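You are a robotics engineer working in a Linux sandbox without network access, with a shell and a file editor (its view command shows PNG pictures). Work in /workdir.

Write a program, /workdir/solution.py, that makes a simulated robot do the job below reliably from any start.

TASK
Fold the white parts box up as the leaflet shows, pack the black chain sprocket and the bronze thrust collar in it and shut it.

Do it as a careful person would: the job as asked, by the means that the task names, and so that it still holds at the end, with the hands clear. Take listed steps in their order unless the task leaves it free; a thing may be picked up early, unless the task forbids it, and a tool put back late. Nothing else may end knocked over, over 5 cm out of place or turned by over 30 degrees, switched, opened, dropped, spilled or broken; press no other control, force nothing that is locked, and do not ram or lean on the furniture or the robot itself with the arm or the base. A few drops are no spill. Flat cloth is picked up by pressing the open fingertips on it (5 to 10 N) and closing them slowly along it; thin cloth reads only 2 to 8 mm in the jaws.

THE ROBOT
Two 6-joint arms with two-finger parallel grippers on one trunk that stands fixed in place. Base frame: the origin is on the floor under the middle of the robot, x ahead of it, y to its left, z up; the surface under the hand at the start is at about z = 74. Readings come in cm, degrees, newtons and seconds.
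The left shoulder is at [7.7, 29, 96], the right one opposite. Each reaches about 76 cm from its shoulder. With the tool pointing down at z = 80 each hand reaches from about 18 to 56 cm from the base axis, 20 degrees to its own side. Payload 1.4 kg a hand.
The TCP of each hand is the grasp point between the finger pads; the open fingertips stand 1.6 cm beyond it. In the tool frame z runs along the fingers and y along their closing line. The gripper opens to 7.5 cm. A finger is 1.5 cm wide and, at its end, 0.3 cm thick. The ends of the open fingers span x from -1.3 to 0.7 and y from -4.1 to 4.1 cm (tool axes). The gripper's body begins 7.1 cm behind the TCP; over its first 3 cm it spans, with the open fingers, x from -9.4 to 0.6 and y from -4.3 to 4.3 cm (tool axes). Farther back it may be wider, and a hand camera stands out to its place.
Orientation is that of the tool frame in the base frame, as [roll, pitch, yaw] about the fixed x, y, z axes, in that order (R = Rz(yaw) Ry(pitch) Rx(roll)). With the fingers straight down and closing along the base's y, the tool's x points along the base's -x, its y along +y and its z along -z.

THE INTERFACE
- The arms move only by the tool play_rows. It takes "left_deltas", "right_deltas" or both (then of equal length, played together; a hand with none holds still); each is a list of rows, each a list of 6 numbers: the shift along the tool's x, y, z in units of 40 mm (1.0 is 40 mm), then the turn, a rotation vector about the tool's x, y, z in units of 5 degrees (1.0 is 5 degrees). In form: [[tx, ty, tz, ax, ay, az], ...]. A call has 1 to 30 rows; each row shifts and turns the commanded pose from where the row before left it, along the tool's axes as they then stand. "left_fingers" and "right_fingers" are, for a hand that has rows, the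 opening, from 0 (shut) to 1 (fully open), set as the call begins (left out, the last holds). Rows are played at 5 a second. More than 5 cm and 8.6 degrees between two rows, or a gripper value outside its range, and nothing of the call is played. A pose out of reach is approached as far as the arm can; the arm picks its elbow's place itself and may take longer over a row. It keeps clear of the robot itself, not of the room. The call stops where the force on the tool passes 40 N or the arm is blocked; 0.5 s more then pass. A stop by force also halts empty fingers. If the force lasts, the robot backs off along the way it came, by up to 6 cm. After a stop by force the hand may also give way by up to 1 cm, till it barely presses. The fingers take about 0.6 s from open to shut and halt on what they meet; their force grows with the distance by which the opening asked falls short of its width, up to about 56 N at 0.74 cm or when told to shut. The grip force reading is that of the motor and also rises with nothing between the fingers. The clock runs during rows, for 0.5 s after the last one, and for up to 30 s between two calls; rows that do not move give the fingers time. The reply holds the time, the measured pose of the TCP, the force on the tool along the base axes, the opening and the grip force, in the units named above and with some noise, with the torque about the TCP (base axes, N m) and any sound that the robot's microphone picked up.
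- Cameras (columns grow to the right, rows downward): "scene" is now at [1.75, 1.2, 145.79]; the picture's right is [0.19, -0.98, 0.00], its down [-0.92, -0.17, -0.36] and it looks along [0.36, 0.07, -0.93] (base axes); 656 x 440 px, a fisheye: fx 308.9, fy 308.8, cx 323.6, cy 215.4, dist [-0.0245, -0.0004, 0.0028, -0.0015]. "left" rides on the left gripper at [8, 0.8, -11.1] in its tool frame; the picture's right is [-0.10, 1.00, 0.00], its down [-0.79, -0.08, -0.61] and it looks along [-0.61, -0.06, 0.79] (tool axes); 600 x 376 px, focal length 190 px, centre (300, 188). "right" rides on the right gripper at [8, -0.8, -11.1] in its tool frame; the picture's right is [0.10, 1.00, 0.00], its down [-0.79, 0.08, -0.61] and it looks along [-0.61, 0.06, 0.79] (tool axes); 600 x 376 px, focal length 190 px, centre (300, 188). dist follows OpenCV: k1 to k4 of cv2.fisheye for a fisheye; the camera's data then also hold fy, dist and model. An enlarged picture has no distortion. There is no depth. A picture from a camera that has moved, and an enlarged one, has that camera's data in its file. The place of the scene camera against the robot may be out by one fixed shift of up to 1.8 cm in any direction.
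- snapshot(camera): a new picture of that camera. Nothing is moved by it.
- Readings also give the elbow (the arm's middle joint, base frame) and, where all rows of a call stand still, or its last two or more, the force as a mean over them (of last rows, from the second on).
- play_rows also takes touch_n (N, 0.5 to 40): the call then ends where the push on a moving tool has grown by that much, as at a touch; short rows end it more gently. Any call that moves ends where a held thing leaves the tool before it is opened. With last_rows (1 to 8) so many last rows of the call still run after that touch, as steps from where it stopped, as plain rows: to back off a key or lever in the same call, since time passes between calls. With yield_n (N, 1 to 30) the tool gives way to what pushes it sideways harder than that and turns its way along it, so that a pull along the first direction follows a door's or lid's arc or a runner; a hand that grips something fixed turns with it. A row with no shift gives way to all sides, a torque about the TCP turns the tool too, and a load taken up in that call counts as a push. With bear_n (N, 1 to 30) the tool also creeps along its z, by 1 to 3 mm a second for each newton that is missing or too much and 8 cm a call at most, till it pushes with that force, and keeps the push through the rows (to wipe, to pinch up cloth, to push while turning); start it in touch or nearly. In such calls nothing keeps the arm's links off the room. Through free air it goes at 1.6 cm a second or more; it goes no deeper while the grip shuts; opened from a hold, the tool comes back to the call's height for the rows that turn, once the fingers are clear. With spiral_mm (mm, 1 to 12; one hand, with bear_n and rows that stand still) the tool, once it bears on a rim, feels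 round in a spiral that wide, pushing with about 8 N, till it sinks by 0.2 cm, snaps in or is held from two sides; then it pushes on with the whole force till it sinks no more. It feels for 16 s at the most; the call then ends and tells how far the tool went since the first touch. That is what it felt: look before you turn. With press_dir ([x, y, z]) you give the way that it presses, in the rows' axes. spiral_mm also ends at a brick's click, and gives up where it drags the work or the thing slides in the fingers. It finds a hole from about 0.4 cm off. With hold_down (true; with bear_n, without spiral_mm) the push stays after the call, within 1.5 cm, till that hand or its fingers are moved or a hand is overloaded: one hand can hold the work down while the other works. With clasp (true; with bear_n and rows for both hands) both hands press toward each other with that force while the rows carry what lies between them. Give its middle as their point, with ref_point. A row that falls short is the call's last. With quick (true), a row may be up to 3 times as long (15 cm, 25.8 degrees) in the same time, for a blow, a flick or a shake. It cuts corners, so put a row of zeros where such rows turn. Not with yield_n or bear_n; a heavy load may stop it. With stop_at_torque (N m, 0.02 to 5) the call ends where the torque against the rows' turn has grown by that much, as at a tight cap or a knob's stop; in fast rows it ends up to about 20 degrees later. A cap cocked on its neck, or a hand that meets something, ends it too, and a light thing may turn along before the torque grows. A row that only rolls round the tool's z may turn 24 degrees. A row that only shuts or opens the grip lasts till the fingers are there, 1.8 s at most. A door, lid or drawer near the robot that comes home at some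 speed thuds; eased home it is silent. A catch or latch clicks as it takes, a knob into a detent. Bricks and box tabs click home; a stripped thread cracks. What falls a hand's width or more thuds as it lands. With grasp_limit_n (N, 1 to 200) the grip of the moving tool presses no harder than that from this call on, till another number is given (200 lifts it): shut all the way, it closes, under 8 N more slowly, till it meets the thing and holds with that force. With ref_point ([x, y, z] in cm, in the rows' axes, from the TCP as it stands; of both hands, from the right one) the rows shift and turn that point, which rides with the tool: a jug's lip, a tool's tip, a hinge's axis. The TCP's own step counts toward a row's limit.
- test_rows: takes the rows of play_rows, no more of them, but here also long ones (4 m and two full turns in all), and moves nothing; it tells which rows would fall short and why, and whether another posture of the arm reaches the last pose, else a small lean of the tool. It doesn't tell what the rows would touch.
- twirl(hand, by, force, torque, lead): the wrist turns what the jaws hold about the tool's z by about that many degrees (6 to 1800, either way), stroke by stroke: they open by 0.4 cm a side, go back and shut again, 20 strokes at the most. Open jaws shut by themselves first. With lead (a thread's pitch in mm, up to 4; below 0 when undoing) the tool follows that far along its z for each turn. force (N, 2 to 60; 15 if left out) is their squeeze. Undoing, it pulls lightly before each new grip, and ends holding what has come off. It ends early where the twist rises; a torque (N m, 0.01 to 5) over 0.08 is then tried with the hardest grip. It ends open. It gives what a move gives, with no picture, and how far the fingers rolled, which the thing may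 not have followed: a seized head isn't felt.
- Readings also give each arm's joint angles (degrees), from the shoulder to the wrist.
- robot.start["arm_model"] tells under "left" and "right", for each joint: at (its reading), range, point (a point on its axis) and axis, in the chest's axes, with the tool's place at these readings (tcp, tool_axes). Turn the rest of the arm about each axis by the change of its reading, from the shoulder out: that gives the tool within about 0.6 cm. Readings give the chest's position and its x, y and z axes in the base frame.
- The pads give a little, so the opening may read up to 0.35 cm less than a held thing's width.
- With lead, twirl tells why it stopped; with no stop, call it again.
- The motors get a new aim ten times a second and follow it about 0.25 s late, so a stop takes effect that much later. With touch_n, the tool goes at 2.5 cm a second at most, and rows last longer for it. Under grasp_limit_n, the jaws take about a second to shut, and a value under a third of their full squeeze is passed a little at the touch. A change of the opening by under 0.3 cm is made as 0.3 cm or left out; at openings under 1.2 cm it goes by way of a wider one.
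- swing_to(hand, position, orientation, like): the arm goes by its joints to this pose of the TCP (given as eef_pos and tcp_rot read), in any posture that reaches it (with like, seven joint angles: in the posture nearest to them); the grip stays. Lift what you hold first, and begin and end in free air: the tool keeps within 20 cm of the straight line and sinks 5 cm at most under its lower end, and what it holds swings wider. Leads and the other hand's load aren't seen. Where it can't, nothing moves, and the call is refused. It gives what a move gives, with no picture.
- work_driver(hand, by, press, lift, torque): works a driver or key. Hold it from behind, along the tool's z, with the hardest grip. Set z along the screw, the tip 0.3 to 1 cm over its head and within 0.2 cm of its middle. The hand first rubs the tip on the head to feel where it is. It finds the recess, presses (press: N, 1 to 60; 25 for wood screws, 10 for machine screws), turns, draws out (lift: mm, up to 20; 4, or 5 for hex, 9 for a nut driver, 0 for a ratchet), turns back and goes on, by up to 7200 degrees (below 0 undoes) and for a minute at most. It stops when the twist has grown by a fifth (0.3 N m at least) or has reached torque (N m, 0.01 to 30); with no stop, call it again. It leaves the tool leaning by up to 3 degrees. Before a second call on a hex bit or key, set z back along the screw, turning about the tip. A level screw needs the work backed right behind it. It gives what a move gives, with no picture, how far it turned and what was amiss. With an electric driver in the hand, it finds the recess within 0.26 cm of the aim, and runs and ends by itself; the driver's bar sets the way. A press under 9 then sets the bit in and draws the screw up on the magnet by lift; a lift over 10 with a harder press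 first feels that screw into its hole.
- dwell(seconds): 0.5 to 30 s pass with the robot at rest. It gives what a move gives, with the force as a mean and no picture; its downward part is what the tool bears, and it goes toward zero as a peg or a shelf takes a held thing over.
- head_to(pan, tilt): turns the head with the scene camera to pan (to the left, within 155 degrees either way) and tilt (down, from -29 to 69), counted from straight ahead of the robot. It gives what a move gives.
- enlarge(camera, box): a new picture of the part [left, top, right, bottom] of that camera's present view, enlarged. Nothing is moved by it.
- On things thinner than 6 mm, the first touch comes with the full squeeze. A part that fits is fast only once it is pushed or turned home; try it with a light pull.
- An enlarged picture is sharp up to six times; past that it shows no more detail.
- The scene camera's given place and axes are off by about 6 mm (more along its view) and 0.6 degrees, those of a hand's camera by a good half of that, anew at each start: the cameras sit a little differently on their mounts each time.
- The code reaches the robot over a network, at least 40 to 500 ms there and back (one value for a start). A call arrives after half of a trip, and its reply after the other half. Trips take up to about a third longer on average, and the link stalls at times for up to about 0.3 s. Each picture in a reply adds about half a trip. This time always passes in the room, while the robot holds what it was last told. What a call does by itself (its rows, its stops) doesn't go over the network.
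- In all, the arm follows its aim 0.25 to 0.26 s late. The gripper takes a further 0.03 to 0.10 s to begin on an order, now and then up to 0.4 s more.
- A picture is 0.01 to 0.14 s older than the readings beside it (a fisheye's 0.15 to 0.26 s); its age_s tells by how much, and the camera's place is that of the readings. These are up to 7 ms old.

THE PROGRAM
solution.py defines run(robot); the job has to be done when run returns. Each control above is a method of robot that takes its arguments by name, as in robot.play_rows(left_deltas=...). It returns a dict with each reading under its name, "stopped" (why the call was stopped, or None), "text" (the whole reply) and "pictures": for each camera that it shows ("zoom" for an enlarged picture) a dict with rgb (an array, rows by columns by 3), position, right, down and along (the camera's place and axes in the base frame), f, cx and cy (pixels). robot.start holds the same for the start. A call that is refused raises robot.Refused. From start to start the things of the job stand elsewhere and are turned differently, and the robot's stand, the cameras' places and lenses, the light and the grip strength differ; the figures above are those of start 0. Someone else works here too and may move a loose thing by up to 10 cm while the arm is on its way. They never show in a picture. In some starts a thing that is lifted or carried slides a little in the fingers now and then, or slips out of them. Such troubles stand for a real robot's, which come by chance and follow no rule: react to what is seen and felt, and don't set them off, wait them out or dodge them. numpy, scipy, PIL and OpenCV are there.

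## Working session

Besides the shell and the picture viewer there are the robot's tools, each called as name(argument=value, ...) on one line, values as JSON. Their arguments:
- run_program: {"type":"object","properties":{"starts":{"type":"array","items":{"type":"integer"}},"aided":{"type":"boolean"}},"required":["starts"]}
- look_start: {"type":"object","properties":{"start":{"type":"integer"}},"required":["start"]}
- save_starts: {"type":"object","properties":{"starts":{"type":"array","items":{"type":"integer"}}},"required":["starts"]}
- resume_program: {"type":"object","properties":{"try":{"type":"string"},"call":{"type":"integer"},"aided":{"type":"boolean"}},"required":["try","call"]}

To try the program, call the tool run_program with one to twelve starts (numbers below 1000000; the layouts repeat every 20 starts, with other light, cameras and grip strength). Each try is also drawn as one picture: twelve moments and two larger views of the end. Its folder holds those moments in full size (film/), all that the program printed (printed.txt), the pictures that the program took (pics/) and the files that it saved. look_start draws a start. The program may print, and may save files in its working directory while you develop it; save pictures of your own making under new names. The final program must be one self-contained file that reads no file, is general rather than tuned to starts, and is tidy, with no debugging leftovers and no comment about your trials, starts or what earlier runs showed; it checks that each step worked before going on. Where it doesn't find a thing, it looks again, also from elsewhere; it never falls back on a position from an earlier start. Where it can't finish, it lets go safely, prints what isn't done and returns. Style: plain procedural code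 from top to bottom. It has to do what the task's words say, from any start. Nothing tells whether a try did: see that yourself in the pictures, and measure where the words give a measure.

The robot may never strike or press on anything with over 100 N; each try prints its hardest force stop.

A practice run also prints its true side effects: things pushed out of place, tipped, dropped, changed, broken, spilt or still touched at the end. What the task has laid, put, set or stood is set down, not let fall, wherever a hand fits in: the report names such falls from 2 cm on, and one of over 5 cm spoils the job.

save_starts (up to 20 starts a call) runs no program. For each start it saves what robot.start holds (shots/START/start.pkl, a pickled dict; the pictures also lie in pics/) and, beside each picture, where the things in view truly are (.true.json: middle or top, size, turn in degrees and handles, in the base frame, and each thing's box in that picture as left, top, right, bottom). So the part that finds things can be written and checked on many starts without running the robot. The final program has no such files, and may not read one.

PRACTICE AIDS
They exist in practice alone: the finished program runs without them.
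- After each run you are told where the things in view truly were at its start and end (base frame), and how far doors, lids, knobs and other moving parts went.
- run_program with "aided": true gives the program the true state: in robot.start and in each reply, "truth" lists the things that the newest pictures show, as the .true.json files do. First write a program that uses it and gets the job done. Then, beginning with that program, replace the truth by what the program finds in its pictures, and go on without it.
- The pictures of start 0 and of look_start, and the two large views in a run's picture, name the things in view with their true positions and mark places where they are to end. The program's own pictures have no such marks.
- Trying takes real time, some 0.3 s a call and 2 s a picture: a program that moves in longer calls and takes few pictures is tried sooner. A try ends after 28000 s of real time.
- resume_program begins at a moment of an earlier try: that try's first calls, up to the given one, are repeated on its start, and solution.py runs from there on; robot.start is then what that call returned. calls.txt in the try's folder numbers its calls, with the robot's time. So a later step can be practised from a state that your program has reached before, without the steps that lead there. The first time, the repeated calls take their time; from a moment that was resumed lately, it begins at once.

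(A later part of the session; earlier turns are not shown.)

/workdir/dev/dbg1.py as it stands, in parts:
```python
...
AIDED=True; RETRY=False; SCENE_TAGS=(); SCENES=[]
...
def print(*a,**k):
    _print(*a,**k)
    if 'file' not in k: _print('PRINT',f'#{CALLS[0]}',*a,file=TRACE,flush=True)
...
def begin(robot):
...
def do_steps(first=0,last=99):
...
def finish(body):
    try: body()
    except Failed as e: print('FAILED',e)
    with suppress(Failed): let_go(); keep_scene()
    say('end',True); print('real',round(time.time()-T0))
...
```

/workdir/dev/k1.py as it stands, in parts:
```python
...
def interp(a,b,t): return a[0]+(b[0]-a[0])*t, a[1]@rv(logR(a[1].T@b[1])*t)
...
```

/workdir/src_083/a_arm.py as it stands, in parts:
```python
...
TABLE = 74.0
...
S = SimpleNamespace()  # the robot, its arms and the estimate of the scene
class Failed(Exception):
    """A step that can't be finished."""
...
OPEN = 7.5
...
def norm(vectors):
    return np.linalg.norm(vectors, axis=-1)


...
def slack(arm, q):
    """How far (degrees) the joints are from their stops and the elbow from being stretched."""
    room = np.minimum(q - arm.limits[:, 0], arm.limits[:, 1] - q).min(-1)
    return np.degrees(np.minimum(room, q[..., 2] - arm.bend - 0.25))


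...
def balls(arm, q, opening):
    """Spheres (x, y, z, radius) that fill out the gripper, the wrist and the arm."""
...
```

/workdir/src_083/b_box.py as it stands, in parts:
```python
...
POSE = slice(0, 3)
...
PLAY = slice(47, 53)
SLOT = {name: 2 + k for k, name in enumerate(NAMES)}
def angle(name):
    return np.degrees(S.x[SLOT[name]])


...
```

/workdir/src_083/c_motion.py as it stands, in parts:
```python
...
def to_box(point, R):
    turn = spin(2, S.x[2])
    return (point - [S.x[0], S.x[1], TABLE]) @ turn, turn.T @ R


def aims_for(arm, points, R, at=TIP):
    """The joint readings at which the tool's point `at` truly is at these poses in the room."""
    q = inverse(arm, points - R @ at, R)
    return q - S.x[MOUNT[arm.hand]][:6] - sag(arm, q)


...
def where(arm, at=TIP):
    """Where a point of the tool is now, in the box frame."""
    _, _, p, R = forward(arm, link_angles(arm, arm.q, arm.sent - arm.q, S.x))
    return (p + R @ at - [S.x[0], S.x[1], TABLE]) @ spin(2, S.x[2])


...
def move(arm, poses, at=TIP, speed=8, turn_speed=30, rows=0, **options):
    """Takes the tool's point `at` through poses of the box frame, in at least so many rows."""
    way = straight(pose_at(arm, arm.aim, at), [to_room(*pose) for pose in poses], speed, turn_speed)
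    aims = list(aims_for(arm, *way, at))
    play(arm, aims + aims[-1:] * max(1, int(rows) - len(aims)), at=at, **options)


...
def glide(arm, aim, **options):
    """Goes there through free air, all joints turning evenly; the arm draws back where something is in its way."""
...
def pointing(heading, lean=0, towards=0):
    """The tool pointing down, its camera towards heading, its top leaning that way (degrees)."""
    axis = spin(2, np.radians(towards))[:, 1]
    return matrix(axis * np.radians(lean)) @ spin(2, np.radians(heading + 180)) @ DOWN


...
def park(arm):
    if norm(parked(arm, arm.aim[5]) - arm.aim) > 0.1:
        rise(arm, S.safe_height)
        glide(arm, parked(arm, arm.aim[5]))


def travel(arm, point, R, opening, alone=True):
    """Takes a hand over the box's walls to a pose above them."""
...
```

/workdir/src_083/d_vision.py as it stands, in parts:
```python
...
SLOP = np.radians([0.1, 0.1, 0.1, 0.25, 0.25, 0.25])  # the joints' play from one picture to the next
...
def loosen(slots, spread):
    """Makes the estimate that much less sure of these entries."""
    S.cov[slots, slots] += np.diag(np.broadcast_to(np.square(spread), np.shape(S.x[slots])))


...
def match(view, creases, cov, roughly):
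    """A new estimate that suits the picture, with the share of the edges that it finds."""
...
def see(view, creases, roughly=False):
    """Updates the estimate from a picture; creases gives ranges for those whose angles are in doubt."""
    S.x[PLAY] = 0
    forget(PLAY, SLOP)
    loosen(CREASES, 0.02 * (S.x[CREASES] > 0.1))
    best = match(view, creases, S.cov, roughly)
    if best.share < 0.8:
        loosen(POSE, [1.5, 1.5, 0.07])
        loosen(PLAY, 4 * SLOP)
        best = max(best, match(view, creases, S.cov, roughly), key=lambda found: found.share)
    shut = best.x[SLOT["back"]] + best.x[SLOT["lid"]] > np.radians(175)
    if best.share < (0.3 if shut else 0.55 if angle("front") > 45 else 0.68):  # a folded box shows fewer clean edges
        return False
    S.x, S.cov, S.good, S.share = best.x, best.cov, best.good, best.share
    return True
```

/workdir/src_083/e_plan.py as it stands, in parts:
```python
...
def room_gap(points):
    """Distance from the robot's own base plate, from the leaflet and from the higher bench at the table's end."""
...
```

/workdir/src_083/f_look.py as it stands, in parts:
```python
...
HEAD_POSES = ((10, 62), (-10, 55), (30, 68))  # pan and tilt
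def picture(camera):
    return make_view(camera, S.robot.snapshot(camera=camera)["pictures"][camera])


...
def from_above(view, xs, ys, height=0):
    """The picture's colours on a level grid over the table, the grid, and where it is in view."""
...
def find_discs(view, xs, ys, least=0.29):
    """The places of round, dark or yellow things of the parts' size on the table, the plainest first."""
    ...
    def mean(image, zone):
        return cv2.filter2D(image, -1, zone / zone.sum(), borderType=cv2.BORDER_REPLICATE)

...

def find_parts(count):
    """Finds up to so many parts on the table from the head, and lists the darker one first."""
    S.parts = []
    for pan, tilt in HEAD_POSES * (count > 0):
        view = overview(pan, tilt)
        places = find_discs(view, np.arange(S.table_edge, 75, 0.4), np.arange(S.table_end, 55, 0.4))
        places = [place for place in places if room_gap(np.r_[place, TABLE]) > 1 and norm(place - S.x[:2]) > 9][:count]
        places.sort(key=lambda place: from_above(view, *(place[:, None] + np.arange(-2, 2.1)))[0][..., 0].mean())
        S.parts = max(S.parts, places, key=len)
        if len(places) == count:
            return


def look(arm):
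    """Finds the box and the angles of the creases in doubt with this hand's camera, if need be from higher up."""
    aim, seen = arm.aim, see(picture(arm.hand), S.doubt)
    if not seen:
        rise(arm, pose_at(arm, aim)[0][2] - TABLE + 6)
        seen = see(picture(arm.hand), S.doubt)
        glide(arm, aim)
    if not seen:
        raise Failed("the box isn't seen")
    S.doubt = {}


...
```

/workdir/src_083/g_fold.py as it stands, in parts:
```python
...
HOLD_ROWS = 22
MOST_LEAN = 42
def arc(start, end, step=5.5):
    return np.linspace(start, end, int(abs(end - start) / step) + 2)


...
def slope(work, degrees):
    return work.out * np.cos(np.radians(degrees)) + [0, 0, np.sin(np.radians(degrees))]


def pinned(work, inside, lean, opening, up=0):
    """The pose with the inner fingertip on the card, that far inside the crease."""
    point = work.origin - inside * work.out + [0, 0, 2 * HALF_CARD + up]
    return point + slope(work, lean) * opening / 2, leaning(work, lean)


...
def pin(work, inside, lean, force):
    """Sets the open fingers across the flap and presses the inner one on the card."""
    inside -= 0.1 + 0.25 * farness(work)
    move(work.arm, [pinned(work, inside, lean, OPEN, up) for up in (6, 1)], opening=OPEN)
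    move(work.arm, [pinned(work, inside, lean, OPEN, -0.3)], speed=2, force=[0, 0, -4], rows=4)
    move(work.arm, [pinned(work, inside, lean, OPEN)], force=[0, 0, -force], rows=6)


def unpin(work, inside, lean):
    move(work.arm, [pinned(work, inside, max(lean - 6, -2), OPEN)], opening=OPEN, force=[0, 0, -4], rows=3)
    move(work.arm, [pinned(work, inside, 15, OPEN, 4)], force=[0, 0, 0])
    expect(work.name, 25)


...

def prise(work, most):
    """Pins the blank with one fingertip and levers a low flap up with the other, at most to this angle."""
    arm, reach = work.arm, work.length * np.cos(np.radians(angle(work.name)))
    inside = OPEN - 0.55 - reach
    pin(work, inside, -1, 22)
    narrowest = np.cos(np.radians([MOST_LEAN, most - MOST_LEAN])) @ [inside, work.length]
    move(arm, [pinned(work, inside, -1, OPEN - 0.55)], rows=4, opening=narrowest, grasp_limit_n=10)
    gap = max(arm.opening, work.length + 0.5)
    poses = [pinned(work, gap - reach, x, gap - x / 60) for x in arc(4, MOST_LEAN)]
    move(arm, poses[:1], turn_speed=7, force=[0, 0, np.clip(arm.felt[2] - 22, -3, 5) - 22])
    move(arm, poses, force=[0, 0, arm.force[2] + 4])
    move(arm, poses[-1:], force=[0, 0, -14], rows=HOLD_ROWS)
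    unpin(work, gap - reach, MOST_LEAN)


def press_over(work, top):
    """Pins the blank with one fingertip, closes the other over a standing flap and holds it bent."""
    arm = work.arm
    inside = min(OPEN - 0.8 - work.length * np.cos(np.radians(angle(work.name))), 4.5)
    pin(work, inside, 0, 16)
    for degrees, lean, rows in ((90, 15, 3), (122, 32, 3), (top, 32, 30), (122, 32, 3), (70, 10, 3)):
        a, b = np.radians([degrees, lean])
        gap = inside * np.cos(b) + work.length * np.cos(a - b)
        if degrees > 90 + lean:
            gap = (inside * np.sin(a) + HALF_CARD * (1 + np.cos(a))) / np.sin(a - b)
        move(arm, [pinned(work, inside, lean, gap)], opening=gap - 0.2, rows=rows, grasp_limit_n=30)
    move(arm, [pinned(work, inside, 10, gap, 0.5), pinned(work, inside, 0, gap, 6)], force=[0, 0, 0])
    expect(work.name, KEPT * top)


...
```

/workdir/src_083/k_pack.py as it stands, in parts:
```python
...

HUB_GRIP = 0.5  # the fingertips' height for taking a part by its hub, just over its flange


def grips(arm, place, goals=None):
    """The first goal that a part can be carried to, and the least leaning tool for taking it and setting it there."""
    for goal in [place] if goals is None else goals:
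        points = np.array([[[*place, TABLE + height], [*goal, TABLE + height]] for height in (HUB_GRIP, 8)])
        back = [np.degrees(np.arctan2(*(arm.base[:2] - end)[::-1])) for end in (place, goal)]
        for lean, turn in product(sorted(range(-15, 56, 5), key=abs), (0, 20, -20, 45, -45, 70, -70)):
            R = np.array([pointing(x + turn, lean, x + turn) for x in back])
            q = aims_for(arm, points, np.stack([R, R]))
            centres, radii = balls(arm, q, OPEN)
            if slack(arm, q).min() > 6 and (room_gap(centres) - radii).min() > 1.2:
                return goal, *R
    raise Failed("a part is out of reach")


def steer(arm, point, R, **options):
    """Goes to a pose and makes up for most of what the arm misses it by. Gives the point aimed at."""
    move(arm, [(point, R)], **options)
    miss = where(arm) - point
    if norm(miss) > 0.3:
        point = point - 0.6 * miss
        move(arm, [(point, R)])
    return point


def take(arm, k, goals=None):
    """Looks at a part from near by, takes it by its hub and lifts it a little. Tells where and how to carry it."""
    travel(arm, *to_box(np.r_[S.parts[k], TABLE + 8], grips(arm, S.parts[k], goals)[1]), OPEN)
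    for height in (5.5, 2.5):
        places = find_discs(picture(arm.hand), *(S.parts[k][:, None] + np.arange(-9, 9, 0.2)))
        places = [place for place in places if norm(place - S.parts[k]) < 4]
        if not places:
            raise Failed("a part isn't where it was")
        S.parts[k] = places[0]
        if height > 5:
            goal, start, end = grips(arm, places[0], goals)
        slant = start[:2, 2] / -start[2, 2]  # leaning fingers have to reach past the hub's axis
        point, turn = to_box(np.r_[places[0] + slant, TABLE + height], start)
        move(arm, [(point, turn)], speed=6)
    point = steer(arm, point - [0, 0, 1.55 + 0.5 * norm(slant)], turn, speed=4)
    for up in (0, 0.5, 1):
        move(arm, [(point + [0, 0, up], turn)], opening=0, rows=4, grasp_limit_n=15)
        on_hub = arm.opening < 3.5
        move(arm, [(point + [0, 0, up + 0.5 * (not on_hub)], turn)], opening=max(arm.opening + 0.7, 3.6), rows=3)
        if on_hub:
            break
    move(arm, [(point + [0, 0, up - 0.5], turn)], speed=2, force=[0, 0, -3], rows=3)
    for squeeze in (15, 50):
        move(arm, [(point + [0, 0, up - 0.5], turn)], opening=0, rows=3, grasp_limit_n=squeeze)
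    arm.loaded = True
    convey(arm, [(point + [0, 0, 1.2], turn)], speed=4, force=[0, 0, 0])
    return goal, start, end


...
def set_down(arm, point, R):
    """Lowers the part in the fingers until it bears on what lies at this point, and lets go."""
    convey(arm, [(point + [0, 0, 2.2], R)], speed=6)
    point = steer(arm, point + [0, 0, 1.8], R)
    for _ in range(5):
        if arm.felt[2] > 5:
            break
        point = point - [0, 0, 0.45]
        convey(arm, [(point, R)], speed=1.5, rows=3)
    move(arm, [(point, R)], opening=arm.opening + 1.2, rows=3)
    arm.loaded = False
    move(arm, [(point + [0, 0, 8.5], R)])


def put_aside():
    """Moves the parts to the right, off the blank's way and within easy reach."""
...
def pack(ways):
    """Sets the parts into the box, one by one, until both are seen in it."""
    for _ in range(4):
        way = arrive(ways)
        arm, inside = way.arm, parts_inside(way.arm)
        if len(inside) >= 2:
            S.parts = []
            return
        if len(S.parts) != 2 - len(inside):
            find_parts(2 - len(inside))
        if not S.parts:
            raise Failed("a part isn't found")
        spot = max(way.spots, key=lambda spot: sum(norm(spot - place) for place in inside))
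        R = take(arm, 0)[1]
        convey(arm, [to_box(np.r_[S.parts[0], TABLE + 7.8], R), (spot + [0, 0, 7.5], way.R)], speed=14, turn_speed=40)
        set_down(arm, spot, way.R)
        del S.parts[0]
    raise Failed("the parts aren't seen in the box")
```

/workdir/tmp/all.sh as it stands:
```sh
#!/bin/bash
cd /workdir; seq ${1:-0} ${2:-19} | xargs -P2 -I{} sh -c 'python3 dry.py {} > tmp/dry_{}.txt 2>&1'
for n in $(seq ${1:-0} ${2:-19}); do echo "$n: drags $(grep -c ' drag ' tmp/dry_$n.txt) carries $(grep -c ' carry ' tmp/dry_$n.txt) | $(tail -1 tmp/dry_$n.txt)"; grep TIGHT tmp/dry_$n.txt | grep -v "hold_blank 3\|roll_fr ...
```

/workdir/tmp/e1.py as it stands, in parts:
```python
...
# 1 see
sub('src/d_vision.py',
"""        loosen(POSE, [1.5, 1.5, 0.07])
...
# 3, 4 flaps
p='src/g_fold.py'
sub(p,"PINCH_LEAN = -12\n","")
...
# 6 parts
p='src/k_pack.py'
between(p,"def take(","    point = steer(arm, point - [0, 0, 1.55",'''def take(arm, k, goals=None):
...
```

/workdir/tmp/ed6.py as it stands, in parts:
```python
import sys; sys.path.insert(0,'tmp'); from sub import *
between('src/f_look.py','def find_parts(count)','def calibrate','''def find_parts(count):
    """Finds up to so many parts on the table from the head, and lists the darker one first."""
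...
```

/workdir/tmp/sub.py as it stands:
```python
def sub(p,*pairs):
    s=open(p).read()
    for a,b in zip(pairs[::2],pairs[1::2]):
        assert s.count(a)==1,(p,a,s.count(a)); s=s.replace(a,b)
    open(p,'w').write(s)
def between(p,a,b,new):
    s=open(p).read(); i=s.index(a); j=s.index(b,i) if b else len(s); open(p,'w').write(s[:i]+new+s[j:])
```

View /workdir/tmp/a.png

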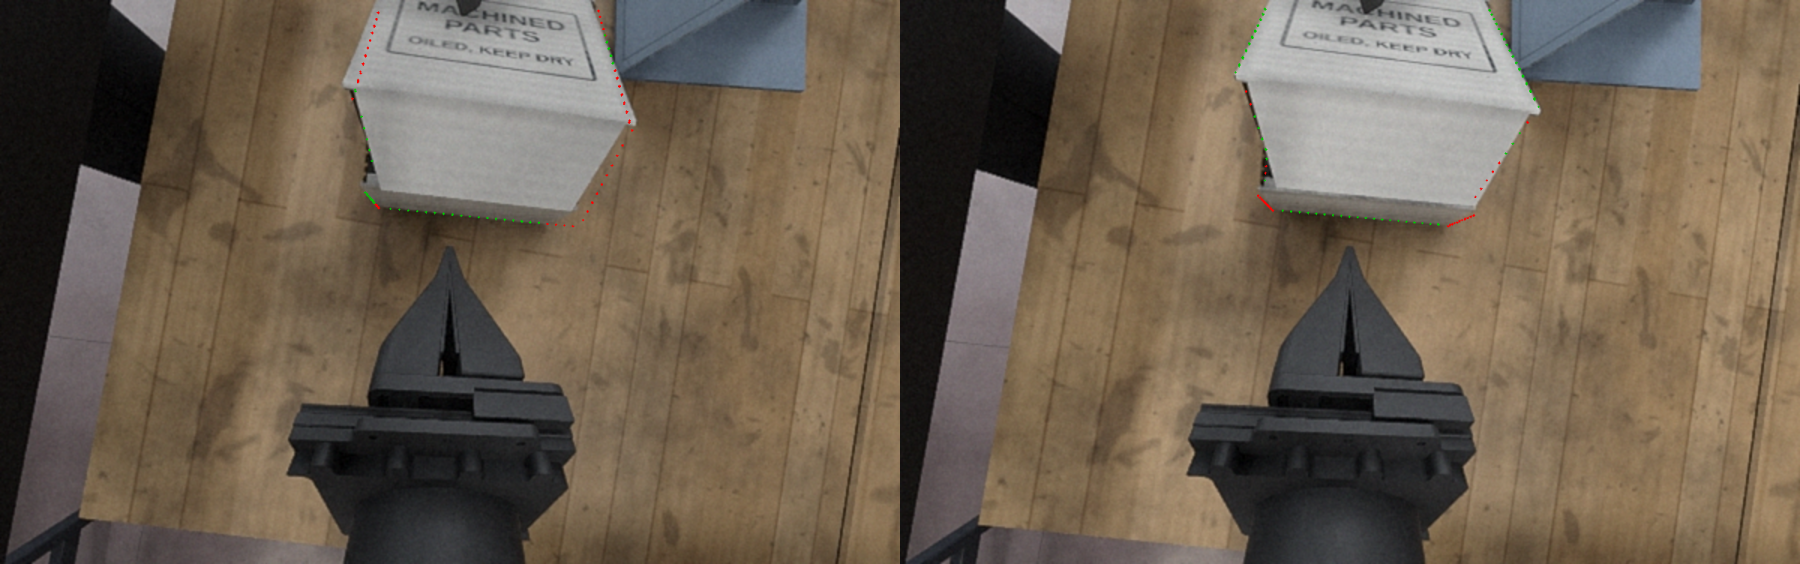

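```bash
cd /workdir && export OMP_NUM_THREADS=1; cat > tmp/e2.py <<'EOF'
import sys; sys.path.insert(0,'tmp')
from sub import *
between('src/d_vision.py',"    if best.share < 0.8:","        return False\n    S.x, S.cov, S.good",'''    if best.share < 0.8:
        loosen(PLAY, 5 * SLOP)
        unmoved = S.cov.copy()
        loosen(POSE, [1.5, 1.5, 0.07])
        for cov, enough in ((S.cov, 0.8), (unmoved, 0.6)):
            if best.share < enough:
                best = max(best, match(view, creases, cov, roughly), key=lambda found: found.share)
    lid = np.degrees(best.x[SLOT["back"]] + best.x[SLOT["lid"]])
    if best.share < (np.interp(lid, [120, 175], [0.55, 0.3]) if angle("front") > 45 else 0.68):  # folded, it shows less
''')
p='src/f_look.py'
between(p,"def find_parts(","def look(",'''def along_plate(y):
    """A picture from the right hand of the strip of the table that the robot's base plate hides from the head."""
    arm = S.arms["right"]
    glide(arm, aims_for(arm, np.array([28, y, TABLE + 12]), pointing(180, 15, 0)), opening=OPEN)
    view = picture(arm.hand)
    park(arm)
    return view


def find_parts(count):
    """Finds up to so many parts on the table, and lists the darker one first."""
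    viewpoints = [(overview, pose, 0, 60) for pose in HEAD_POSES] + [(along_plate, [y], -6, 15) for y in (-22, -2)]
    S.parts, shades = [], []
    for look_from, pose, near, far in viewpoints:
        if len(S.parts) >= count:
            break
        view = look_from(*pose)
        xs, ys = S.table_edge + np.arange(near, far, 0.4), np.arange(S.table_end - 6, 55, 0.4)
        for place in find_discs(view, xs[xs < 75], ys):
            apart = norm(place - S.x[:2]) > 9 and all(norm(place - known) > 5 for known in S.parts)
            if apart and room_gap(np.r_[place, TABLE]) > -1.5 and len(S.parts) < count:
                S.parts.append(place)
                shades.append(from_above(view, *(place[:, None] + np.arange(-2, 2.1)))[0][..., 0].mean())
    S.parts = [S.parts[k] for k in np.argsort(shades)]


''')
p='src/k_pack.py'
between(p,"HUB_GRIP =","def steer(",'''HUB_GRIP = 0.5  # the fingertips' height for taking a part by its hub, just over its flange
LEANS = list(product(sorted(range(-35, 56, 5), key=abs), (0, 20, -20, 45, -45, 70, -70)))  # how far and which way


def over_part(place, height, R):
    """Where the fingertips are at this height on their way to a part; leaning, they have to reach past its axis."""
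    return np.r_[place + R[:2, 2] / R[2, 2] * (height - 1.95), TABLE + height]


def tools_at(arm, place):
    """The tool in each of its leans at a part's place, and how far it stays from the room (-9 where out of reach)."""
    back = np.degrees(np.arctan2(*(arm.base[:2] - place)[::-1]))
    turns = np.array([pointing(back + turn, lean, back + turn) for lean, turn in LEANS])
    q = aims_for(arm, np.array([[over_part(place, height, R) for R in turns] for height in (0.8, 8)]), turns)
    centres, radii = balls(arm, q, OPEN)
    return turns, np.where(slack(arm, q).min(0) > 6, (room_gap(centres) - radii)[..., 2:].min((0, 2)), -9)


def grips(arm, place, goals=None):
    """The first goal that a part can be carried to, and the least leaning tool for taking it and setting it there."""
    starts, gaps = tools_at(arm, place)
    for goal in [place] if goals is None else goals:
        ends, end_gaps = tools_at(arm, goal)
        good = np.minimum(gaps, end_gaps) > np.clip(gaps.max() - 0.3, -0.5, 1.2)
        if good.any():
            return goal, starts[good.argmax()], ends[good.argmax()]
    raise Failed("a part is out of reach")


''')
sub(p,"""    travel(arm, *to_box(np.r_[S.parts[k], TABLE + 8], grips(arm, S.parts[k], goals)[1]), OPEN)
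""","""    start = grips(arm, S.parts[k], goals)[1]
    travel(arm, *to_box(over_part(S.parts[k], 8, start), start), OPEN)
""",
"""        slant = start[:2, 2] / -start[2, 2]  # leaning fingers have to reach past the hub's axis
        point, turn = to_box(np.r_[places[0] + slant, TABLE + height], start)
        move(arm, [(point, turn)], speed=6)
    point = steer(arm, point - [0, 0, 1.55 + 0.5 * norm(slant)], turn, speed=4)
""","""        move(arm, [to_box(over_part(places[0], height, start), start)], speed=6)
    point, turn = to_box(over_part(places[0], 0.95, start), start)
    point = steer(arm, point - [0, 0, 0.5 * norm(turn[:2, 2]) / -turn[2, 2]], turn, speed=4)
""",
"""    move(arm, [(point + [0, 0, 8.5], R)])
""","""    move(arm, [(point + 8.5 * R[:, 2] / R[2, 2], R)])
""",
"""        R = take(arm, 0)[1]
""","""        if grips(arm, S.parts[0])[1][2, 2] > -0.96:  # taken with a lean, it would stand on its rim in the box
            put_aside()
        R = take(arm, 0)[1]
""")
p='src/g_fold.py'
between(p,"def prise(","def press_over",'''def prise(work, most):
    """Pins the blank with one fingertip and levers a low flap up with the other, at most to this angle."""
    arm, lean = work.arm, -1
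    inside = 0.6 * (OPEN - work.length * np.cos(np.radians(angle(work.name))))
    pin(work, inside, lean, 22)
    narrowest = np.cos(np.radians([MOST_LEAN, most - MOST_LEAN])) @ [inside, work.length]
    move(arm, [pinned(work, inside, lean, OPEN - 1)], rows=7, opening=narrowest, grasp_limit_n=10)
    press = 22 - np.clip(arm.felt[2] - 22, -3, 5)
    for goal, turn_speed in ((4, 7), (17, 30), (30, 30), (MOST_LEAN, 30)):
        inside = (work.origin - where(arm) + slope(work, lean) * arm.opening / 2) @ work.out
        poses, lean = [pinned(work, inside, x, arm.opening - x / 60) for x in arc(lean, goal)[1:]], goal
        move(arm, poses, turn_speed=turn_speed, force=[0, 0, goal / 8 - press])
    move(arm, poses[-1:], force=[0, 0, -14], rows=HOLD_ROWS)
    unpin(work, inside, MOST_LEAN)


''')
sub(p,"min(OPEN - 0.8 - work.length","min(OPEN - 1.2 - work.length")
EOF
python3 tmp/e2.py; cat > tmp/m2.py <<'EOF'
arm=S.arms['right']
for y in (-22,-2): q=aims_for(arm,np.array([28,y,TABLE+12]),pointing(180,15,0)); c,r=balls(arm,q,OPEN); print(slack(arm,q),(room_gap(c)-r).min())
for x in (17,18,18.6,20,22,25,30,45,55,62,66,70):
  o=[]
  for y in (-42,-30,-22,-15,-8,0,8):
    t,g=tools_at(arm,np.array([x,y]))
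    try: R=grips(arm,np.array([x,y]))[1]; k=np.argmin(abs(t-R).sum((1,2))); o.append(f'{LEANS[k][0]:3d}/{LEANS[k][1]:3d} {g[k]:.1f}')
    except Failed: o.append('     ---    ')
  print(x,' | '.join(o))
S.parts=[np.array([18.6,-8.1]),np.array([36.,-6])]; t=time.time(); put_aside(); print(S.parts,time.time()-t)
EOF
python3 dry.py 11 "$(cat tmp/m2.py)"
```

```text
parts [[37.0, -6.0], [27.0, -12.0]] [[50.0, -26.0], [29.0, -33.0]] 94
23.057187206849026 7.848265525958591
15.426935155264857 9.935549593991388
17      ---     |      ---     |      ---     |      ---     |      ---     |      ---     |      ---    
18 -20/ 45 0.1 | -20/  0 0.1 | -35/-45 -0.5 | -20/-45 -0.3 | -20/-70 -0.5 | -20/-70 0.0 | -15/-70 -0.1
18.6 -20/ 45 0.6 | -20/  0 0.7 | -20/-20 -0.2 | -20/-45 0.4 | -20/-70 0.1 | -20/-70 0.6 | -15/-70 0.6
20 -10/ 45 1.6 | -10/  0 1.5 | -10/-20 1.2 | -10/-45 1.6 | -20/-45 1.3 |  -5/-70 1.3 |  -5/-70 1.6
22 -10/  0 1.5 | -10/  0 1.5 | -10/  0 1.6 | -10/-20 1.6 | -10/-20 1.7 |  -5/-45 1.3 |  -5/-45 1.6
25   0/-45 1.4 |   0/ 70 1.7 |   0/ 45 1.8 |   0/ 20 1.6 |   0/ 20 1.7 |   0/  0 1.8 |   0/  0 2.0
30   0/  0 3.2 |   0/  0 2.4 |   0/  0 2.8 |   0/  0 3.6 |   0/  0 4.6 |   0/  0 5.5 |   0/  0 6.4
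45      ---     |   0/ 45 1.7 |   0/  0 8.1 |   0/  0 10.8 |   0/  0 9.9 |   0/ 70 9.3 |  15/  0 7.8
55      ---     |  45/-70 1.7 |   0/ 70 3.7 |  10/  0 9.1 |  15/  0 8.8 |  25/  0 4.6 |  35/  0 1.9
62      ---     |  55/-45 1.4 |  20/  0 6.9 |  25/  0 8.8 |  30/  0 8.6 |  40/  0 2.5 |  55/ 20 0.5
66      ---     |  55/-45 1.4 |  30/  0 6.6 |  35/  0 8.7 |  40/  0 8.4 |  50/  0 3.2 |      ---    
70      ---     |  55/-45 1.4 |  40/  0 6.4 |  45/  0 8.2 |  50/  0 7.8 |      ---     |      ---    
  TIGHT take 12 r arms/room/joint/table [35.1 -0.2 43.3  3.6] {}
  TIGHT steer 2 r arms/room/joint/table [35.5 -0.7 49.8  1.9] {}
  TIGHT take 16 r arms/room/joint/table [35.8 -0.1 51.2  1.9] {}
  TIGHT take 18 r arms/room/joint/table [35.8 -0.4 51.2  1.9] {}
  TIGHT take 21 r arms/room/joint/table [35.8 -0.4 51.1  1.4] {}
  TIGHT take 23 r arms/room/joint/table [35.9 -0.1 51.1  1.4] {}
  TIGHT take 23 r arms/room/joint/table [35.9 -0.1 51.1  1.4] {}
  TIGHT convey 0 r arms/room/joint/table [35.4 -0.3 50.1  2. ] {}
  TIGHT convey 0 r arms/room/joint/table [35.3  0.  39.9  3.8] {}
[array([ 29., -33.]), array([ 50., -26.])] 0.17705178260803223
```

```bash
cd /workdir && export OMP_NUM_THREADS=1; sed -i 's/np.arange(S.table_end - 6, 55, 0.4)/np.arange(S.table_end, 55, 0.4)/' src/f_look.py; bash tmp/all.sh 0 7 | grep -v TIGHT | cut -c1-100; cat <<'EOF' | ./b.sh
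def run(robot):
    global RETRY, AIDED
    RETRY=True; AIDED=False
    finish(lambda:(begin(robot),do_steps(0,3)))
EOF
```

```text
0: drags 0 carries 2 | 879s 388 shut_lid lid l cpu 0.1
1: drags 1 carries 2 | 887s 393 shut_lid lid l cpu 0.1
2: drags 0 carries 1 | 845s 377 shut_lid lid l cpu 0.3
3: drags 1 carries 2 | 883s 392 shut_lid lid l cpu 0.3
4: drags 1 carries 2 | 885s 390 shut_lid lid l cpu 0.1
5: drags 0 carries 2 | 873s 383 shut_lid lid l cpu 0.1
6: drags 1 carries 3 | 895s 398 shut_lid lid l cpu 0.2
7: drags 1 carries 2 | 890s 394 shut_lid lid l cpu 0.2
```

run_program(starts=[31,22,28,29,25], aided=true)

```text
start 31: the program ran to its end; ended at 483 s after 286 calls; force stops 3, the hardest at 40 N; side effects: none; picture: runs/084_start31/film.png
truly, at the start (base frame, cm): white parts box middle [28.4, 18.3, 74.1], turned -17.0 degrees; black chain sprocket middle [36.8, -6.3, 74.8], turned 120.0 degrees; white parts box inside top [28.4, 18.4, 74.3], turned -17.0 degrees; bronze thrust collar middle [27.3, -12.2, 74.8], turned -147.0 degrees; white parts box back wall middle [31.5, 28.2, 74.1], turned to -0.0 degrees (shut 90.0, open 0.0); white parts box right back ear middle [41.4, 25.0, 74.1], turned to 0.0 degrees (shut 90.0, open 0.0); white parts box right side middle [38.3, 15.2, 74.1], turned to -0.0 degrees (shut 90.0, open 0.0); white parts box left back ear middle [21.5, 31.2, 74.1], turned to 0.0 degrees (shut 90.0, open 0.0); white parts box lid middle [34.4, 37.7, 74.1], turned to 0.0 degrees (shut 90.0, open 0.0); white parts box left side middle [18.4, 21.4, 74.1], turned to -0.0 degrees (shut 90.0, open 0.0); white parts box right lid wing middle [43.4, 35.2, 74.1], turned to 0.0 degrees (shut 90.0, open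 0.0); white parts box left lid wing middle [25.7, 40.8, 74.1], turned to 0.0 degrees (shut 90.0, open 0.0); white parts box front wall middle [25.3, 8.3, 74.1], turned to -0.0 degrees (shut 90.0, open 0.0); white parts box right front ear middle [35.2, 5.4, 74.1], turned to -0.0 degrees (shut 90.0, open 0.0); white parts box wall top middle [24.3, 5.4, 74.1], turned to -0.0 degrees (shut 90.0, open 0.0); white parts box left front ear middle [15.4, 11.6, 74.1], turned to -0.0 degrees (shut 90.0, open 0.0)
truly, at the end (base frame, cm): white parts box middle [39.2, 15.0, 74.2], turned 7.0 degrees; black chain sprocket middle [47.6, -28.6, 74.8], turned 85.0 degrees; white parts box inside top [39.2, 15.2, 74.3], turned 7.0 degrees; bronze thrust collar middle [26.4, -33.5, 74.8], turned 167.0 degrees; white parts box left lid wing middle [27.3, 34.3, 74.2], turned to 0.2 degrees (shut 90.0, open 0.0); white parts box left back ear middle [29.8, 24.1, 76.8], turned to -1.3 degrees (shut 90.0, open 0.0); white parts box lid middle [36.6, 35.2, 74.1], turned to -0.0 degrees (shut 90.0, open 0.0); white parts box lid flap middle [35.4, 44.5, 74.2], turned to 0.1 degrees (shut 90.0, open 0.0); white parts box back wall middle [37.9, 25.4, 74.2], turned to 0.0 degrees (shut 90.0, open 0.0); white parts box right back ear middle [46.1, 26.3, 76.8], turned to -0.9 degrees (shut 90.0, open 0.0); white parts box right lid wing middle [45.8, 36.7, 74.2], turned to 0.2 degrees (shut 90.0, open 0.0); white parts box left side middle [31.2, 14.0, 76.9], turned to 79.6 degrees (shut 90.0, open 0.0); white parts box right side middle [47.4, 16.1, 76.9], turned to 78.8 degrees (shut 90.0, open 0.0); white parts box left front ear middle [32.4, 3.8, 76.8], turned to -1.3 degrees (shut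 90.0, open 0.0); white parts box front wall middle [40.6, 4.7, 74.2], turned to 0.0 degrees (shut 90.0, open 0.0); white parts box right front ear middle [48.7, 5.9, 76.8], turned to -0.8 degrees (shut 90.0, open 0.0)
truly, parts that move: white parts box back wall turns from 90 (shut) to 0 (open) degrees: -0 at the start, -0 to 0.1 on the way, 0 at the end; white parts box right back ear turns from 90 (shut) to 0 (open) degrees: 0 at the start, -3.6 to 0.1 on the way, -0.9 at the end; white parts box right side turns from 90 (shut) to 0 (open) degrees: -0 at the start, -0 to 136.4 on the way, 78.8 at the end; white parts box left back ear turns from 90 (shut) to 0 (open) degrees: 0 at the start, -1.5 to 0.5 on the way, -1.3 at the end; white parts box lid turns from 90 (shut) to 0 (open) degrees: 0 at the start, -0.1 to 0.3 on the way, -0 at the end; white parts box left side turns from 90 (shut) to 0 (open) degrees: -0 at the start, -0 to 135.1 on the way, 79.6 at the end; white parts box right lid wing turns from 90 (shut) to 0 (open) degrees: 0 at the start, 0 to 0.2 on the way, 0.2 at the end; white parts box left lid wing turns from 90 (shut) to 0 (open) degrees: 0 at the start, 0 to 0.2 on the way, 0.2 at the end
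the left hand stopped short: stopped in row 4 (left hand): the force on the tool passed its limit at 40 N (the readings are from after the stop); the commanded pose is now the measured one; trying again
483 #286 end s-=80 s+=79 B[39.2, 15.0, 74.2],7,0
real 565

start 22: the program ran to its end; ended at 355 s after 203 calls; force stops 0; side effects: none; picture: runs/084_start22/film.png
truly, at the start (base frame, cm): white parts box middle [40.1, 18.2, 74.1], turned 12.0 degrees; black chain sprocket middle [61.0, -10.1, 74.8], turned -148.0 degrees; white parts box inside top [40.0, 18.3, 74.3], turned 12.0 degrees; bronze thrust collar middle [41.4, -17.6, 74.8], turned 171.0 degrees; white parts box lid flap middle [33.9, 47.3, 74.1], turned to 0.0 degrees (shut 90.0, open 0.0); white parts box left lid wing middle [26.7, 36.4, 74.1], turned to 0.0 degrees (shut 90.0, open 0.0); white parts box lid middle [35.9, 38.1, 74.1], turned to 0.0 degrees (shut 90.0, open 0.0); white parts box right lid wing middle [44.9, 40.3, 74.1], turned to 0.0 degrees (shut 90.0, open 0.0); white parts box left front ear middle [32.0, 6.0, 74.1], turned to -0.0 degrees (shut 90.0, open 0.0); white parts box inner wall middle [43.5, 2.0, 74.1], turned to -0.0 degrees (shut 90.0, open 0.0); white parts box left back ear middle [27.8, 26.1, 74.1], turned to 0.0 degrees (shut 90.0, open 0.0); white parts box back wall middle [37.9, 28.4, 74.1], turned to -0.0 degrees (shut 90.0, open 0.0); white parts box wall top middle [42.9, 4.9, 74.1], turned to -0.0 degrees (shut 90.0, open 0.0); white parts box front wall middle [42.2, 8.0, 74.1], turned to -0.0 degrees (shut 90.0, open 0.0); white parts box right back ear middle [48.1, 30.4, 74.1], turned to 0.0 degrees (shut 90.0, open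 0.0); white parts box left side middle [29.9, 16.0, 74.1], turned to -0.0 degrees (shut 90.0, open 0.0)
truly, at the end (base frame, cm): white parts box middle [36.1, 15.5, 74.2], turned 7.0 degrees; black chain sprocket middle [50.3, -26.0, 74.8], turned -163.0 degrees; white parts box inside top [36.1, 15.7, 74.3], turned 7.0 degrees; bronze thrust collar middle [40.0, -32.1, 74.8], turned 147.0 degrees; white parts box left lid wing middle [24.2, 34.8, 74.2], turned to 0.0 degrees (shut 90.0, open 0.0); white parts box left back ear middle [26.6, 24.6, 76.8], turned to 0.1 degrees (shut 90.0, open 0.0); white parts box lid middle [33.5, 35.6, 74.1], turned to 0.0 degrees (shut 90.0, open 0.0); white parts box lid flap middle [32.3, 45.0, 74.2], turned to 0.0 degrees (shut 90.0, open 0.0); white parts box back wall middle [34.8, 25.8, 74.1], turned to -0.0 degrees (shut 90.0, open 0.0); white parts box right back ear middle [43.0, 26.7, 76.8], turned to 0.1 degrees (shut 90.0, open 0.0); white parts box right lid wing middle [42.7, 37.2, 74.2], turned to 0.0 degrees (shut 90.0, open 0.0); white parts box left side middle [27.9, 14.4, 76.9], turned to 77.7 degrees (shut 90.0, open 0.0); white parts box right side middle [44.3, 16.6, 76.8], turned to 76.5 degrees (shut 90.0, open 0.0); white parts box left front ear middle [29.3, 4.2, 76.8], turned to 0.0 degrees (shut 90.0, open 0.0); white parts box front wall middle [37.4, 5.1, 74.2], turned to 0.1 degrees (shut 90.0, open 0.0); white parts box right front ear middle [45.6, 6.4, 76.8], turned to 0.0 degrees (shut 90.0, open 0.0)
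truly, parts that move: white parts box lid flap turns from 90 (shut) to 0 (open) degrees: 0 at the start, 0 to 0 on the way, 0 at the end; white parts box left lid wing turns from 90 (shut) to 0 (open) degrees: 0 at the start, 0 to 0 on the way, 0 at the end; white parts box lid turns from 90 (shut) to 0 (open) degrees: 0 at the start, -0.1 to 0 on the way, 0 at the end; white parts box right lid wing turns from 90 (shut) to 0 (open) degrees: 0 at the start, 0 to 0 on the way, 0 at the end; white parts box left front ear turns from 90 (shut) to 0 (open) degrees: -0 at the start, -0 to 0.1 on the way, 0 at the end; white parts box inner wall turns from 90 (shut) to 0 (open) degrees: -0 at the start, -0 to 42.6 on the way, 20.1 at the end; white parts box left back ear turns from 90 (shut) to 0 (open) degrees: 0 at the start, 0 to 0.1 on the way, 0.1 at the end; white parts box back wall turns from 90 (shut) to 0 (open) degrees: -0 at the start, -0 to 0.1 on the way, -0 at the end
355 #203 end s-=78 s+=76 B[36.1, 15.5, 74.2],7,0
real 417

start 28: the program ran to its end; ended at 511 s after 233 calls; force stops 0; side effects: none; picture: runs/084_start28/film.png
truly, at the start (base frame, cm): white parts box middle [30.0, 4.0, 74.1], turned 19.0 degrees; black chain sprocket middle [55.1, -3.4, 74.8], turned -4.0 degrees; white parts box inside top [29.9, 4.1, 74.3], turned 19.0 degrees; bronze thrust collar middle [24.6, -20.1, 74.8], turned 82.0 degrees; white parts box inner wall middle [35.4, -11.7, 74.1], turned to -0.0 degrees (shut 90.0, open 0.0); white parts box wall top middle [34.4, -8.8, 74.1], turned to -0.0 degrees (shut 90.0, open 0.0); white parts box front wall middle [33.4, -5.9, 74.1], turned to -0.0 degrees (shut 90.0, open 0.0); white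 parts box left front ear middle [23.5, -9.1, 74.1], turned to -0.0 degrees (shut 90.0, open 0.0); white parts box back wall middle [26.6, 13.8, 74.1], turned to -0.0 degrees (shut 90.0, open 0.0); white parts box right front ear middle [43.1, -2.4, 74.1], turned to -0.0 degrees (shut 90.0, open 0.0); white parts box left side middle [20.1, 0.6, 74.1], turned to -0.0 degrees (shut 90.0, open 0.0); white parts box left back ear middle [16.8, 10.3, 74.1], turned to 0.0 degrees (shut 90.0, open 0.0); white parts box right side middle [39.8, 7.3, 74.1], turned to -0.0 degrees (shut 90.0, open 0.0); white parts box right back ear middle [36.5, 17.0, 74.1], turned to 0.0 degrees (shut 90.0, open 0.0); white parts box lid middle [23.4, 23.2, 74.1], turned to -0.0 degrees (shut 90.0, open 0.0); white parts box left lid wing middle [14.5, 20.5, 74.1], turned to 0.0 degrees (shut 90.0, open 0.0)
truly, at the end (base frame, cm): white parts box middle [36.9, 2.6, 74.2], turned 23.0 degrees; black chain sprocket middle [51.1, -26.0, 74.8], turned -27.0 degrees; white parts box inside top [36.8, 2.8, 74.3], turned 23.0 degrees; bronze thrust collar middle [30.0, -32.9, 74.8], turned 45.0 degrees; white parts box lid flap middle [25.0, 29.9, 74.2], turned to 0.0 degrees (shut 90.0, open 0.0); white parts box right lid wing middle [37.2, 25.3, 74.2], turned to 0.0 degrees (shut 90.0, open 0.0); white parts box lid middle [28.8, 21.3, 74.1], turned to 0.0 degrees (shut 90.0, open 0.0); white parts box left lid wing middle [20.1, 17.9, 74.2], turned to 0.0 degrees (shut 90.0, open 0.0); white parts box right back ear middle [40.4, 15.3, 76.8], turned to 0.1 degrees (shut 90.0, open 0.0); white parts box left front ear middle [33.3, -10.1, 76.8], turned to 0.1 degrees (shut 90.0, open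 0.0); white parts box back wall middle [32.7, 12.2, 74.2], turned to -0.0 degrees (shut 90.0, open 0.0); white parts box left back ear middle [25.1, 8.7, 76.8], turned to 0.0 degrees (shut 90.0, open 0.0); box leaflet middle [60.8, 28.9, 87.3], turned -82.0 degrees; white parts box inner wall middle [43.4, -12.4, 75.1], turned to 21.1 degrees (shut 90.0, open 0.0); white parts box wall top middle [42.2, -9.8, 74.2], turned to -0.3 degrees (shut 90.0, open 0.0); white parts box front wall middle [41.0, -7.0, 74.2], turned to 0.0 degrees (shut 90.0, open 0.0)
truly, parts that move: white parts box inner wall turns from 90 (shut) to 0 (open) degrees: -0 at the start, -0 to 43.7 on the way, 21.1 at the end; white parts box wall top turns from 90 (shut) to 0 (open) degrees: -0 at the start, -0.3 to 2.1 on the way, -0.3 at the end; white parts box front wall turns from 90 (shut) to 0 (open) degrees: -0 at the start, -0.3 to 0.2 on the way, 0 at the end; white parts box left front ear turns from 90 (shut) to 0 (open) degrees: -0 at the start, -0 to 0.1 on the way, 0.1 at the end; white parts box back wall turns from 90 (shut) to 0 (open) degrees: -0 at the start, -0 to 0.1 on the way, -0 at the end; white parts box right front ear turns from 90 (shut) to 0 (open) degrees: -0 at the start, -0 to -0 on the way, 0 at the end; white parts box left side turns from 90 (shut) to 0 (open) degrees: -0 at the start, -0 to 128.4 on the way, 75.4 at the end; white parts box left back ear turns from 90 (shut) to 0 (open) degrees: 0 at the start, 0 to 0.1 on the way, 0 at the end
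a part isn't where it was; trying again
a pose is out of the right arm's reach; trying again
510 #233 end inner=21 B[36.9, 2.6, 74.2],23,0
real 538

start 29: the program ran to its end; ended at 530 s after 315 calls; force stops 2, the hardest at 40 N; side effects: none; picture: runs/084_start29/film.png
truly, at the start (base frame, cm): white parts box middle [32.4, 17.6, 74.1], turned 30.0 degrees; black chain sprocket middle [61.4, -4.3, 74.8], turned 59.0 degrees; white parts box inside top [32.4, 17.7, 74.3], turned 30.0 degrees; bronze thrust collar middle [49.8, -3.9, 74.8], turned 116.0 degrees; white parts box right side middle [41.4, 22.8, 74.1], turned to -0.0 degrees (shut 90.0, open 0.0); white parts box back wall middle [27.2, 26.5, 74.1], turned to -0.0 degrees (shut 90.0, open 0.0); white parts box front wall middle [37.7, 8.6, 74.1], turned to -0.0 degrees (shut 90.0, open 0.0); white parts box right back ear middle [36.2, 31.7, 74.1], turned to 0.0 degrees (shut 90.0, open 0.0); white parts box right front ear middle [46.6, 14.0, 74.1], turned to -0.0 degrees (shut 90.0, open 0.0); white parts box left side middle [23.5, 12.3, 74.1], turned to -0.0 degrees (shut 90.0, open 0.0); white parts box wall top middle [39.3, 5.9, 74.1], turned to -0.0 degrees (shut 90.0, open 0.0); white parts box left back ear middle [18.3, 21.1, 74.1], turned to 0.0 degrees (shut 90.0, open 0.0); white parts box inner wall middle [40.8, 3.3, 74.1], turned to -0.0 degrees (shut 90.0, open 0.0); white parts box left front ear middle [28.7, 3.4, 74.1], turned to -0.0 degrees (shut 90.0, open 0.0); white parts box lid middle [22.2, 35.1, 74.1], turned to -0.0 degrees (shut 90.0, open 0.0); white parts box right lid wing middle [30.0, 40.1, 74.1], turned to 0.0 degrees (shut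 90.0, open 0.0)
truly, at the end (base frame, cm): white parts box middle [41.6, 2.8, 74.2], turned 13.0 degrees; black chain sprocket middle [53.0, -21.3, 74.8], turned 56.0 degrees; white parts box inside top [41.5, 3.0, 74.3], turned 13.0 degrees; bronze thrust collar middle [36.3, -28.2, 74.8], turned 85.0 degrees; white parts box lid flap middle [34.9, 31.8, 74.2], turned to 0.0 degrees (shut 90.0, open 0.0); white parts box left lid wing middle [27.9, 20.8, 74.2], turned to 0.2 degrees (shut 90.0, open 0.0); white parts box lid middle [37.0, 22.6, 74.1], turned to -0.0 degrees (shut 90.0, open 0.0); white parts box right lid wing middle [46.0, 25.0, 74.2], turned to 0.1 degrees (shut 90.0, open 0.0); white parts box left back ear middle [30.4, 10.8, 76.5], turned to 0.4 degrees (shut 90.0, open 0.0); white parts box left front ear middle [35.0, -9.2, 76.5], turned to 0.1 degrees (shut 90.0, open 0.0); white parts box back wall middle [39.2, 13.0, 74.1], turned to 0.0 degrees (shut 90.0, open 0.0); white parts box right back ear middle [47.3, 14.6, 76.8], turned to 0.1 degrees (shut 90.0, open 0.0); white parts box inner wall middle [45.2, -13.2, 75.0], turned to 18.3 degrees (shut 90.0, open 0.0); white parts box wall top middle [44.6, -10.4, 74.2], turned to -0.9 degrees (shut 90.0, open 0.0); white parts box front wall middle [43.9, -7.4, 74.2], turned to 0.1 degrees (shut 90.0, open 0.0); white parts box left side middle [32.7, 0.8, 76.5], turned to 57.9 degrees (shut 90.0, open 0.0)
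truly, parts that move: white parts box right side turns from 90 (shut) to 0 (open) degrees: -0 at the start, -0 to 132.5 on the way, 76.5 at the end; white parts box back wall turns from 90 (shut) to 0 (open) degrees: -0 at the start, -0 to 0.2 on the way, 0 at the end; white parts box front wall turns from 90 (shut) to 0 (open) degrees: -0 at the start, -0.9 to 0.5 on the way, 0.1 at the end; white parts box right back ear turns from 90 (shut) to 0 (open) degrees: 0 at the start, 0 to 0.2 on the way, 0.1 at the end; white parts box right front ear turns from 90 (shut) to 0 (open) degrees: -0 at the start, -0 to 0.1 on the way, -0 at the end; white parts box left side turns from 90 (shut) to 0 (open) degrees: -0 at the start, -0 to 109.5 on the way, 57.9 at the end; white parts box wall top turns from 90 (shut) to 0 (open) degrees: -0 at the start, -1.5 to 4.2 on the way, -0.9 at the end; white parts box left back ear turns from 90 (shut) to 0 (open) degrees: 0 at the start, 0 to 0.4 on the way, 0.4 at the end
the part isn't in the fingers; trying again
the part isn't in the fingers; trying again
the part isn't in the fingers; trying again
the left hand stopped short: stopped in row 1 (left hand): the force on the tool passed its limit at 40 N (the readings are from after the stop); the commanded pose is now the measured one; trying again
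the left hand stopped short: stopped in row 4 (left hand): the force on the tool passed its limit at 40 N (the readings are from after the stop); the commanded pose is now the measured one; trying again
the box can't be brought within reach; trying again
the box can't be brought within reach; trying again
the box can't be brought within reach; trying again
FAILED the box can't be brought within reach
530 #315 end inner=18 s-=58 B[41.6, 2.8, 74.2],13,0
real 599

start 25: the program ran to its end; ended at 417 s after 206 calls; force stops 0; side effects: none; picture: runs/084_start25/film.png
truly, at the start (base frame, cm): white parts box middle [38.7, 28.9, 74.1], turned 0.0 degrees; black chain sprocket middle [41.0, 1.5, 74.8], turned -163.0 degrees; white parts box inside top [38.7, 29.0, 74.3], turned 0.0 degrees; bronze thrust collar middle [30.7, -0.3, 74.8], turned 179.0 degrees; white parts box left side middle [28.3, 28.9, 74.1], turned to -0.0 degrees (shut 90.0, open 0.0); white parts box left back ear middle [28.3, 39.1, 74.1], turned to 0.0 degrees (shut 90.0, open 0.0); white parts box back wall middle [38.7, 39.3, 74.1], turned to -0.0 degrees (shut 90.0, open 0.0); white parts box left front ear middle [28.3, 18.6, 74.1], turned to -0.0 degrees (shut 90.0, open 0.0); white parts box left lid wing middle [29.4, 49.5, 74.1], turned to 0.0 degrees (shut 90.0, open 0.0); white parts box front wall middle [38.7, 18.4, 74.1], turned to -0.0 degrees (shut 90.0, open 0.0); white parts box lid middle [38.7, 49.2, 74.1], turned to 0.0 degrees (shut 90.0, open 0.0); white parts box wall top middle [38.6, 15.3, 74.1], turned to -0.0 degrees (shut 90.0, open 0.0); white parts box right side middle [49.1, 28.8, 74.1], turned to -0.0 degrees (shut 90.0, open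 0.0); white parts box right back ear middle [49.1, 39.1, 74.1], turned to 0.0 degrees (shut 90.0, open 0.0); white parts box inner wall middle [38.6, 12.3, 74.1], turned to -0.0 degrees (shut 90.0, open 0.0); white parts box right front ear middle [49.1, 18.6, 74.1], turned to -0.0 degrees (shut 90.0, open 0.0)
truly, at the end (base frame, cm): white parts box middle [34.5, 16.9, 74.2], turned 25.0 degrees; black chain sprocket middle [50.1, -18.8, 74.8], turned 168.0 degrees; white parts box inside top [34.5, 17.0, 74.3], turned 25.0 degrees; bronze thrust collar middle [28.4, -27.6, 74.8], turned 136.0 degrees; white parts box lid middle [25.9, 35.3, 74.1], turned to -0.0 degrees (shut 90.0, open 0.0); white parts box right lid wing middle [34.2, 39.5, 74.2], turned to 0.1 degrees (shut 90.0, open 0.0); white parts box right back ear middle [37.8, 29.7, 76.8], turned to 0.0 degrees (shut 90.0, open 0.0); white parts box lid flap middle [21.9, 43.8, 74.2], turned to 0.0 degrees (shut 90.0, open 0.0); white parts box left back ear middle [22.8, 22.7, 76.8], turned to -0.2 degrees (shut 90.0, open 0.0); white parts box left lid wing middle [17.3, 31.6, 74.2], turned to 0.0 degrees (shut 90.0, open 0.0); white parts box back wall middle [30.1, 26.3, 74.2], turned to -0.0 degrees (shut 90.0, open 0.0); white parts box right side middle [42.1, 20.4, 76.8], turned to 74.9 degrees (shut 90.0, open 0.0); white parts box left side middle [27.1, 13.4, 76.9], turned to 79.0 degrees (shut 90.0, open 0.0); white parts box right front ear middle [46.5, 11.2, 76.8], turned to 0.0 degrees (shut 90.0, open 0.0); white parts box left front ear middle [31.5, 4.1, 76.8], turned to -0.2 degrees (shut 90.0, open 0.0); white parts box front wall middle [39.0, 7.4, 74.2], turned to 0.0 degrees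 (shut 90.0, open 0.0)
truly, parts that move: white parts box left side turns from 90 (shut) to 0 (open) degrees: -0 at the start, -0 to 134.2 on the way, 79 at the end; white parts box left back ear turns from 90 (shut) to 0 (open) degrees: 0 at the start, -0.2 to 0.3 on the way, -0.2 at the end; white parts box back wall turns from 90 (shut) to 0 (open) degrees: -0 at the start, -0.5 to 0.1 on the way, -0 at the end; white parts box left front ear turns from 90 (shut) to 0 (open) degrees: -0 at the start, -0.2 to 0.2 on the way, -0.2 at the end; white parts box left lid wing turns from 90 (shut) to 0 (open) degrees: 0 at the start, 0 to 0 on the way, 0 at the end; white parts box front wall turns from 90 (shut) to 0 (open) degrees: -0 at the start, -0.2 to 0.3 on the way, 0 at the end; white parts box lid turns from 90 (shut) to 0 (open) degrees: 0 at the start, -0.1 to 0.3 on the way, -0 at the end; white parts box wall top turns from 90 (shut) to 0 (open) degrees: -0 at the start, -0.4 to 0.5 on the way, -0.3 at the end
417 #206 end s-=79 s+=75 B[34.5, 16.9, 74.2],25,0
real 461
```

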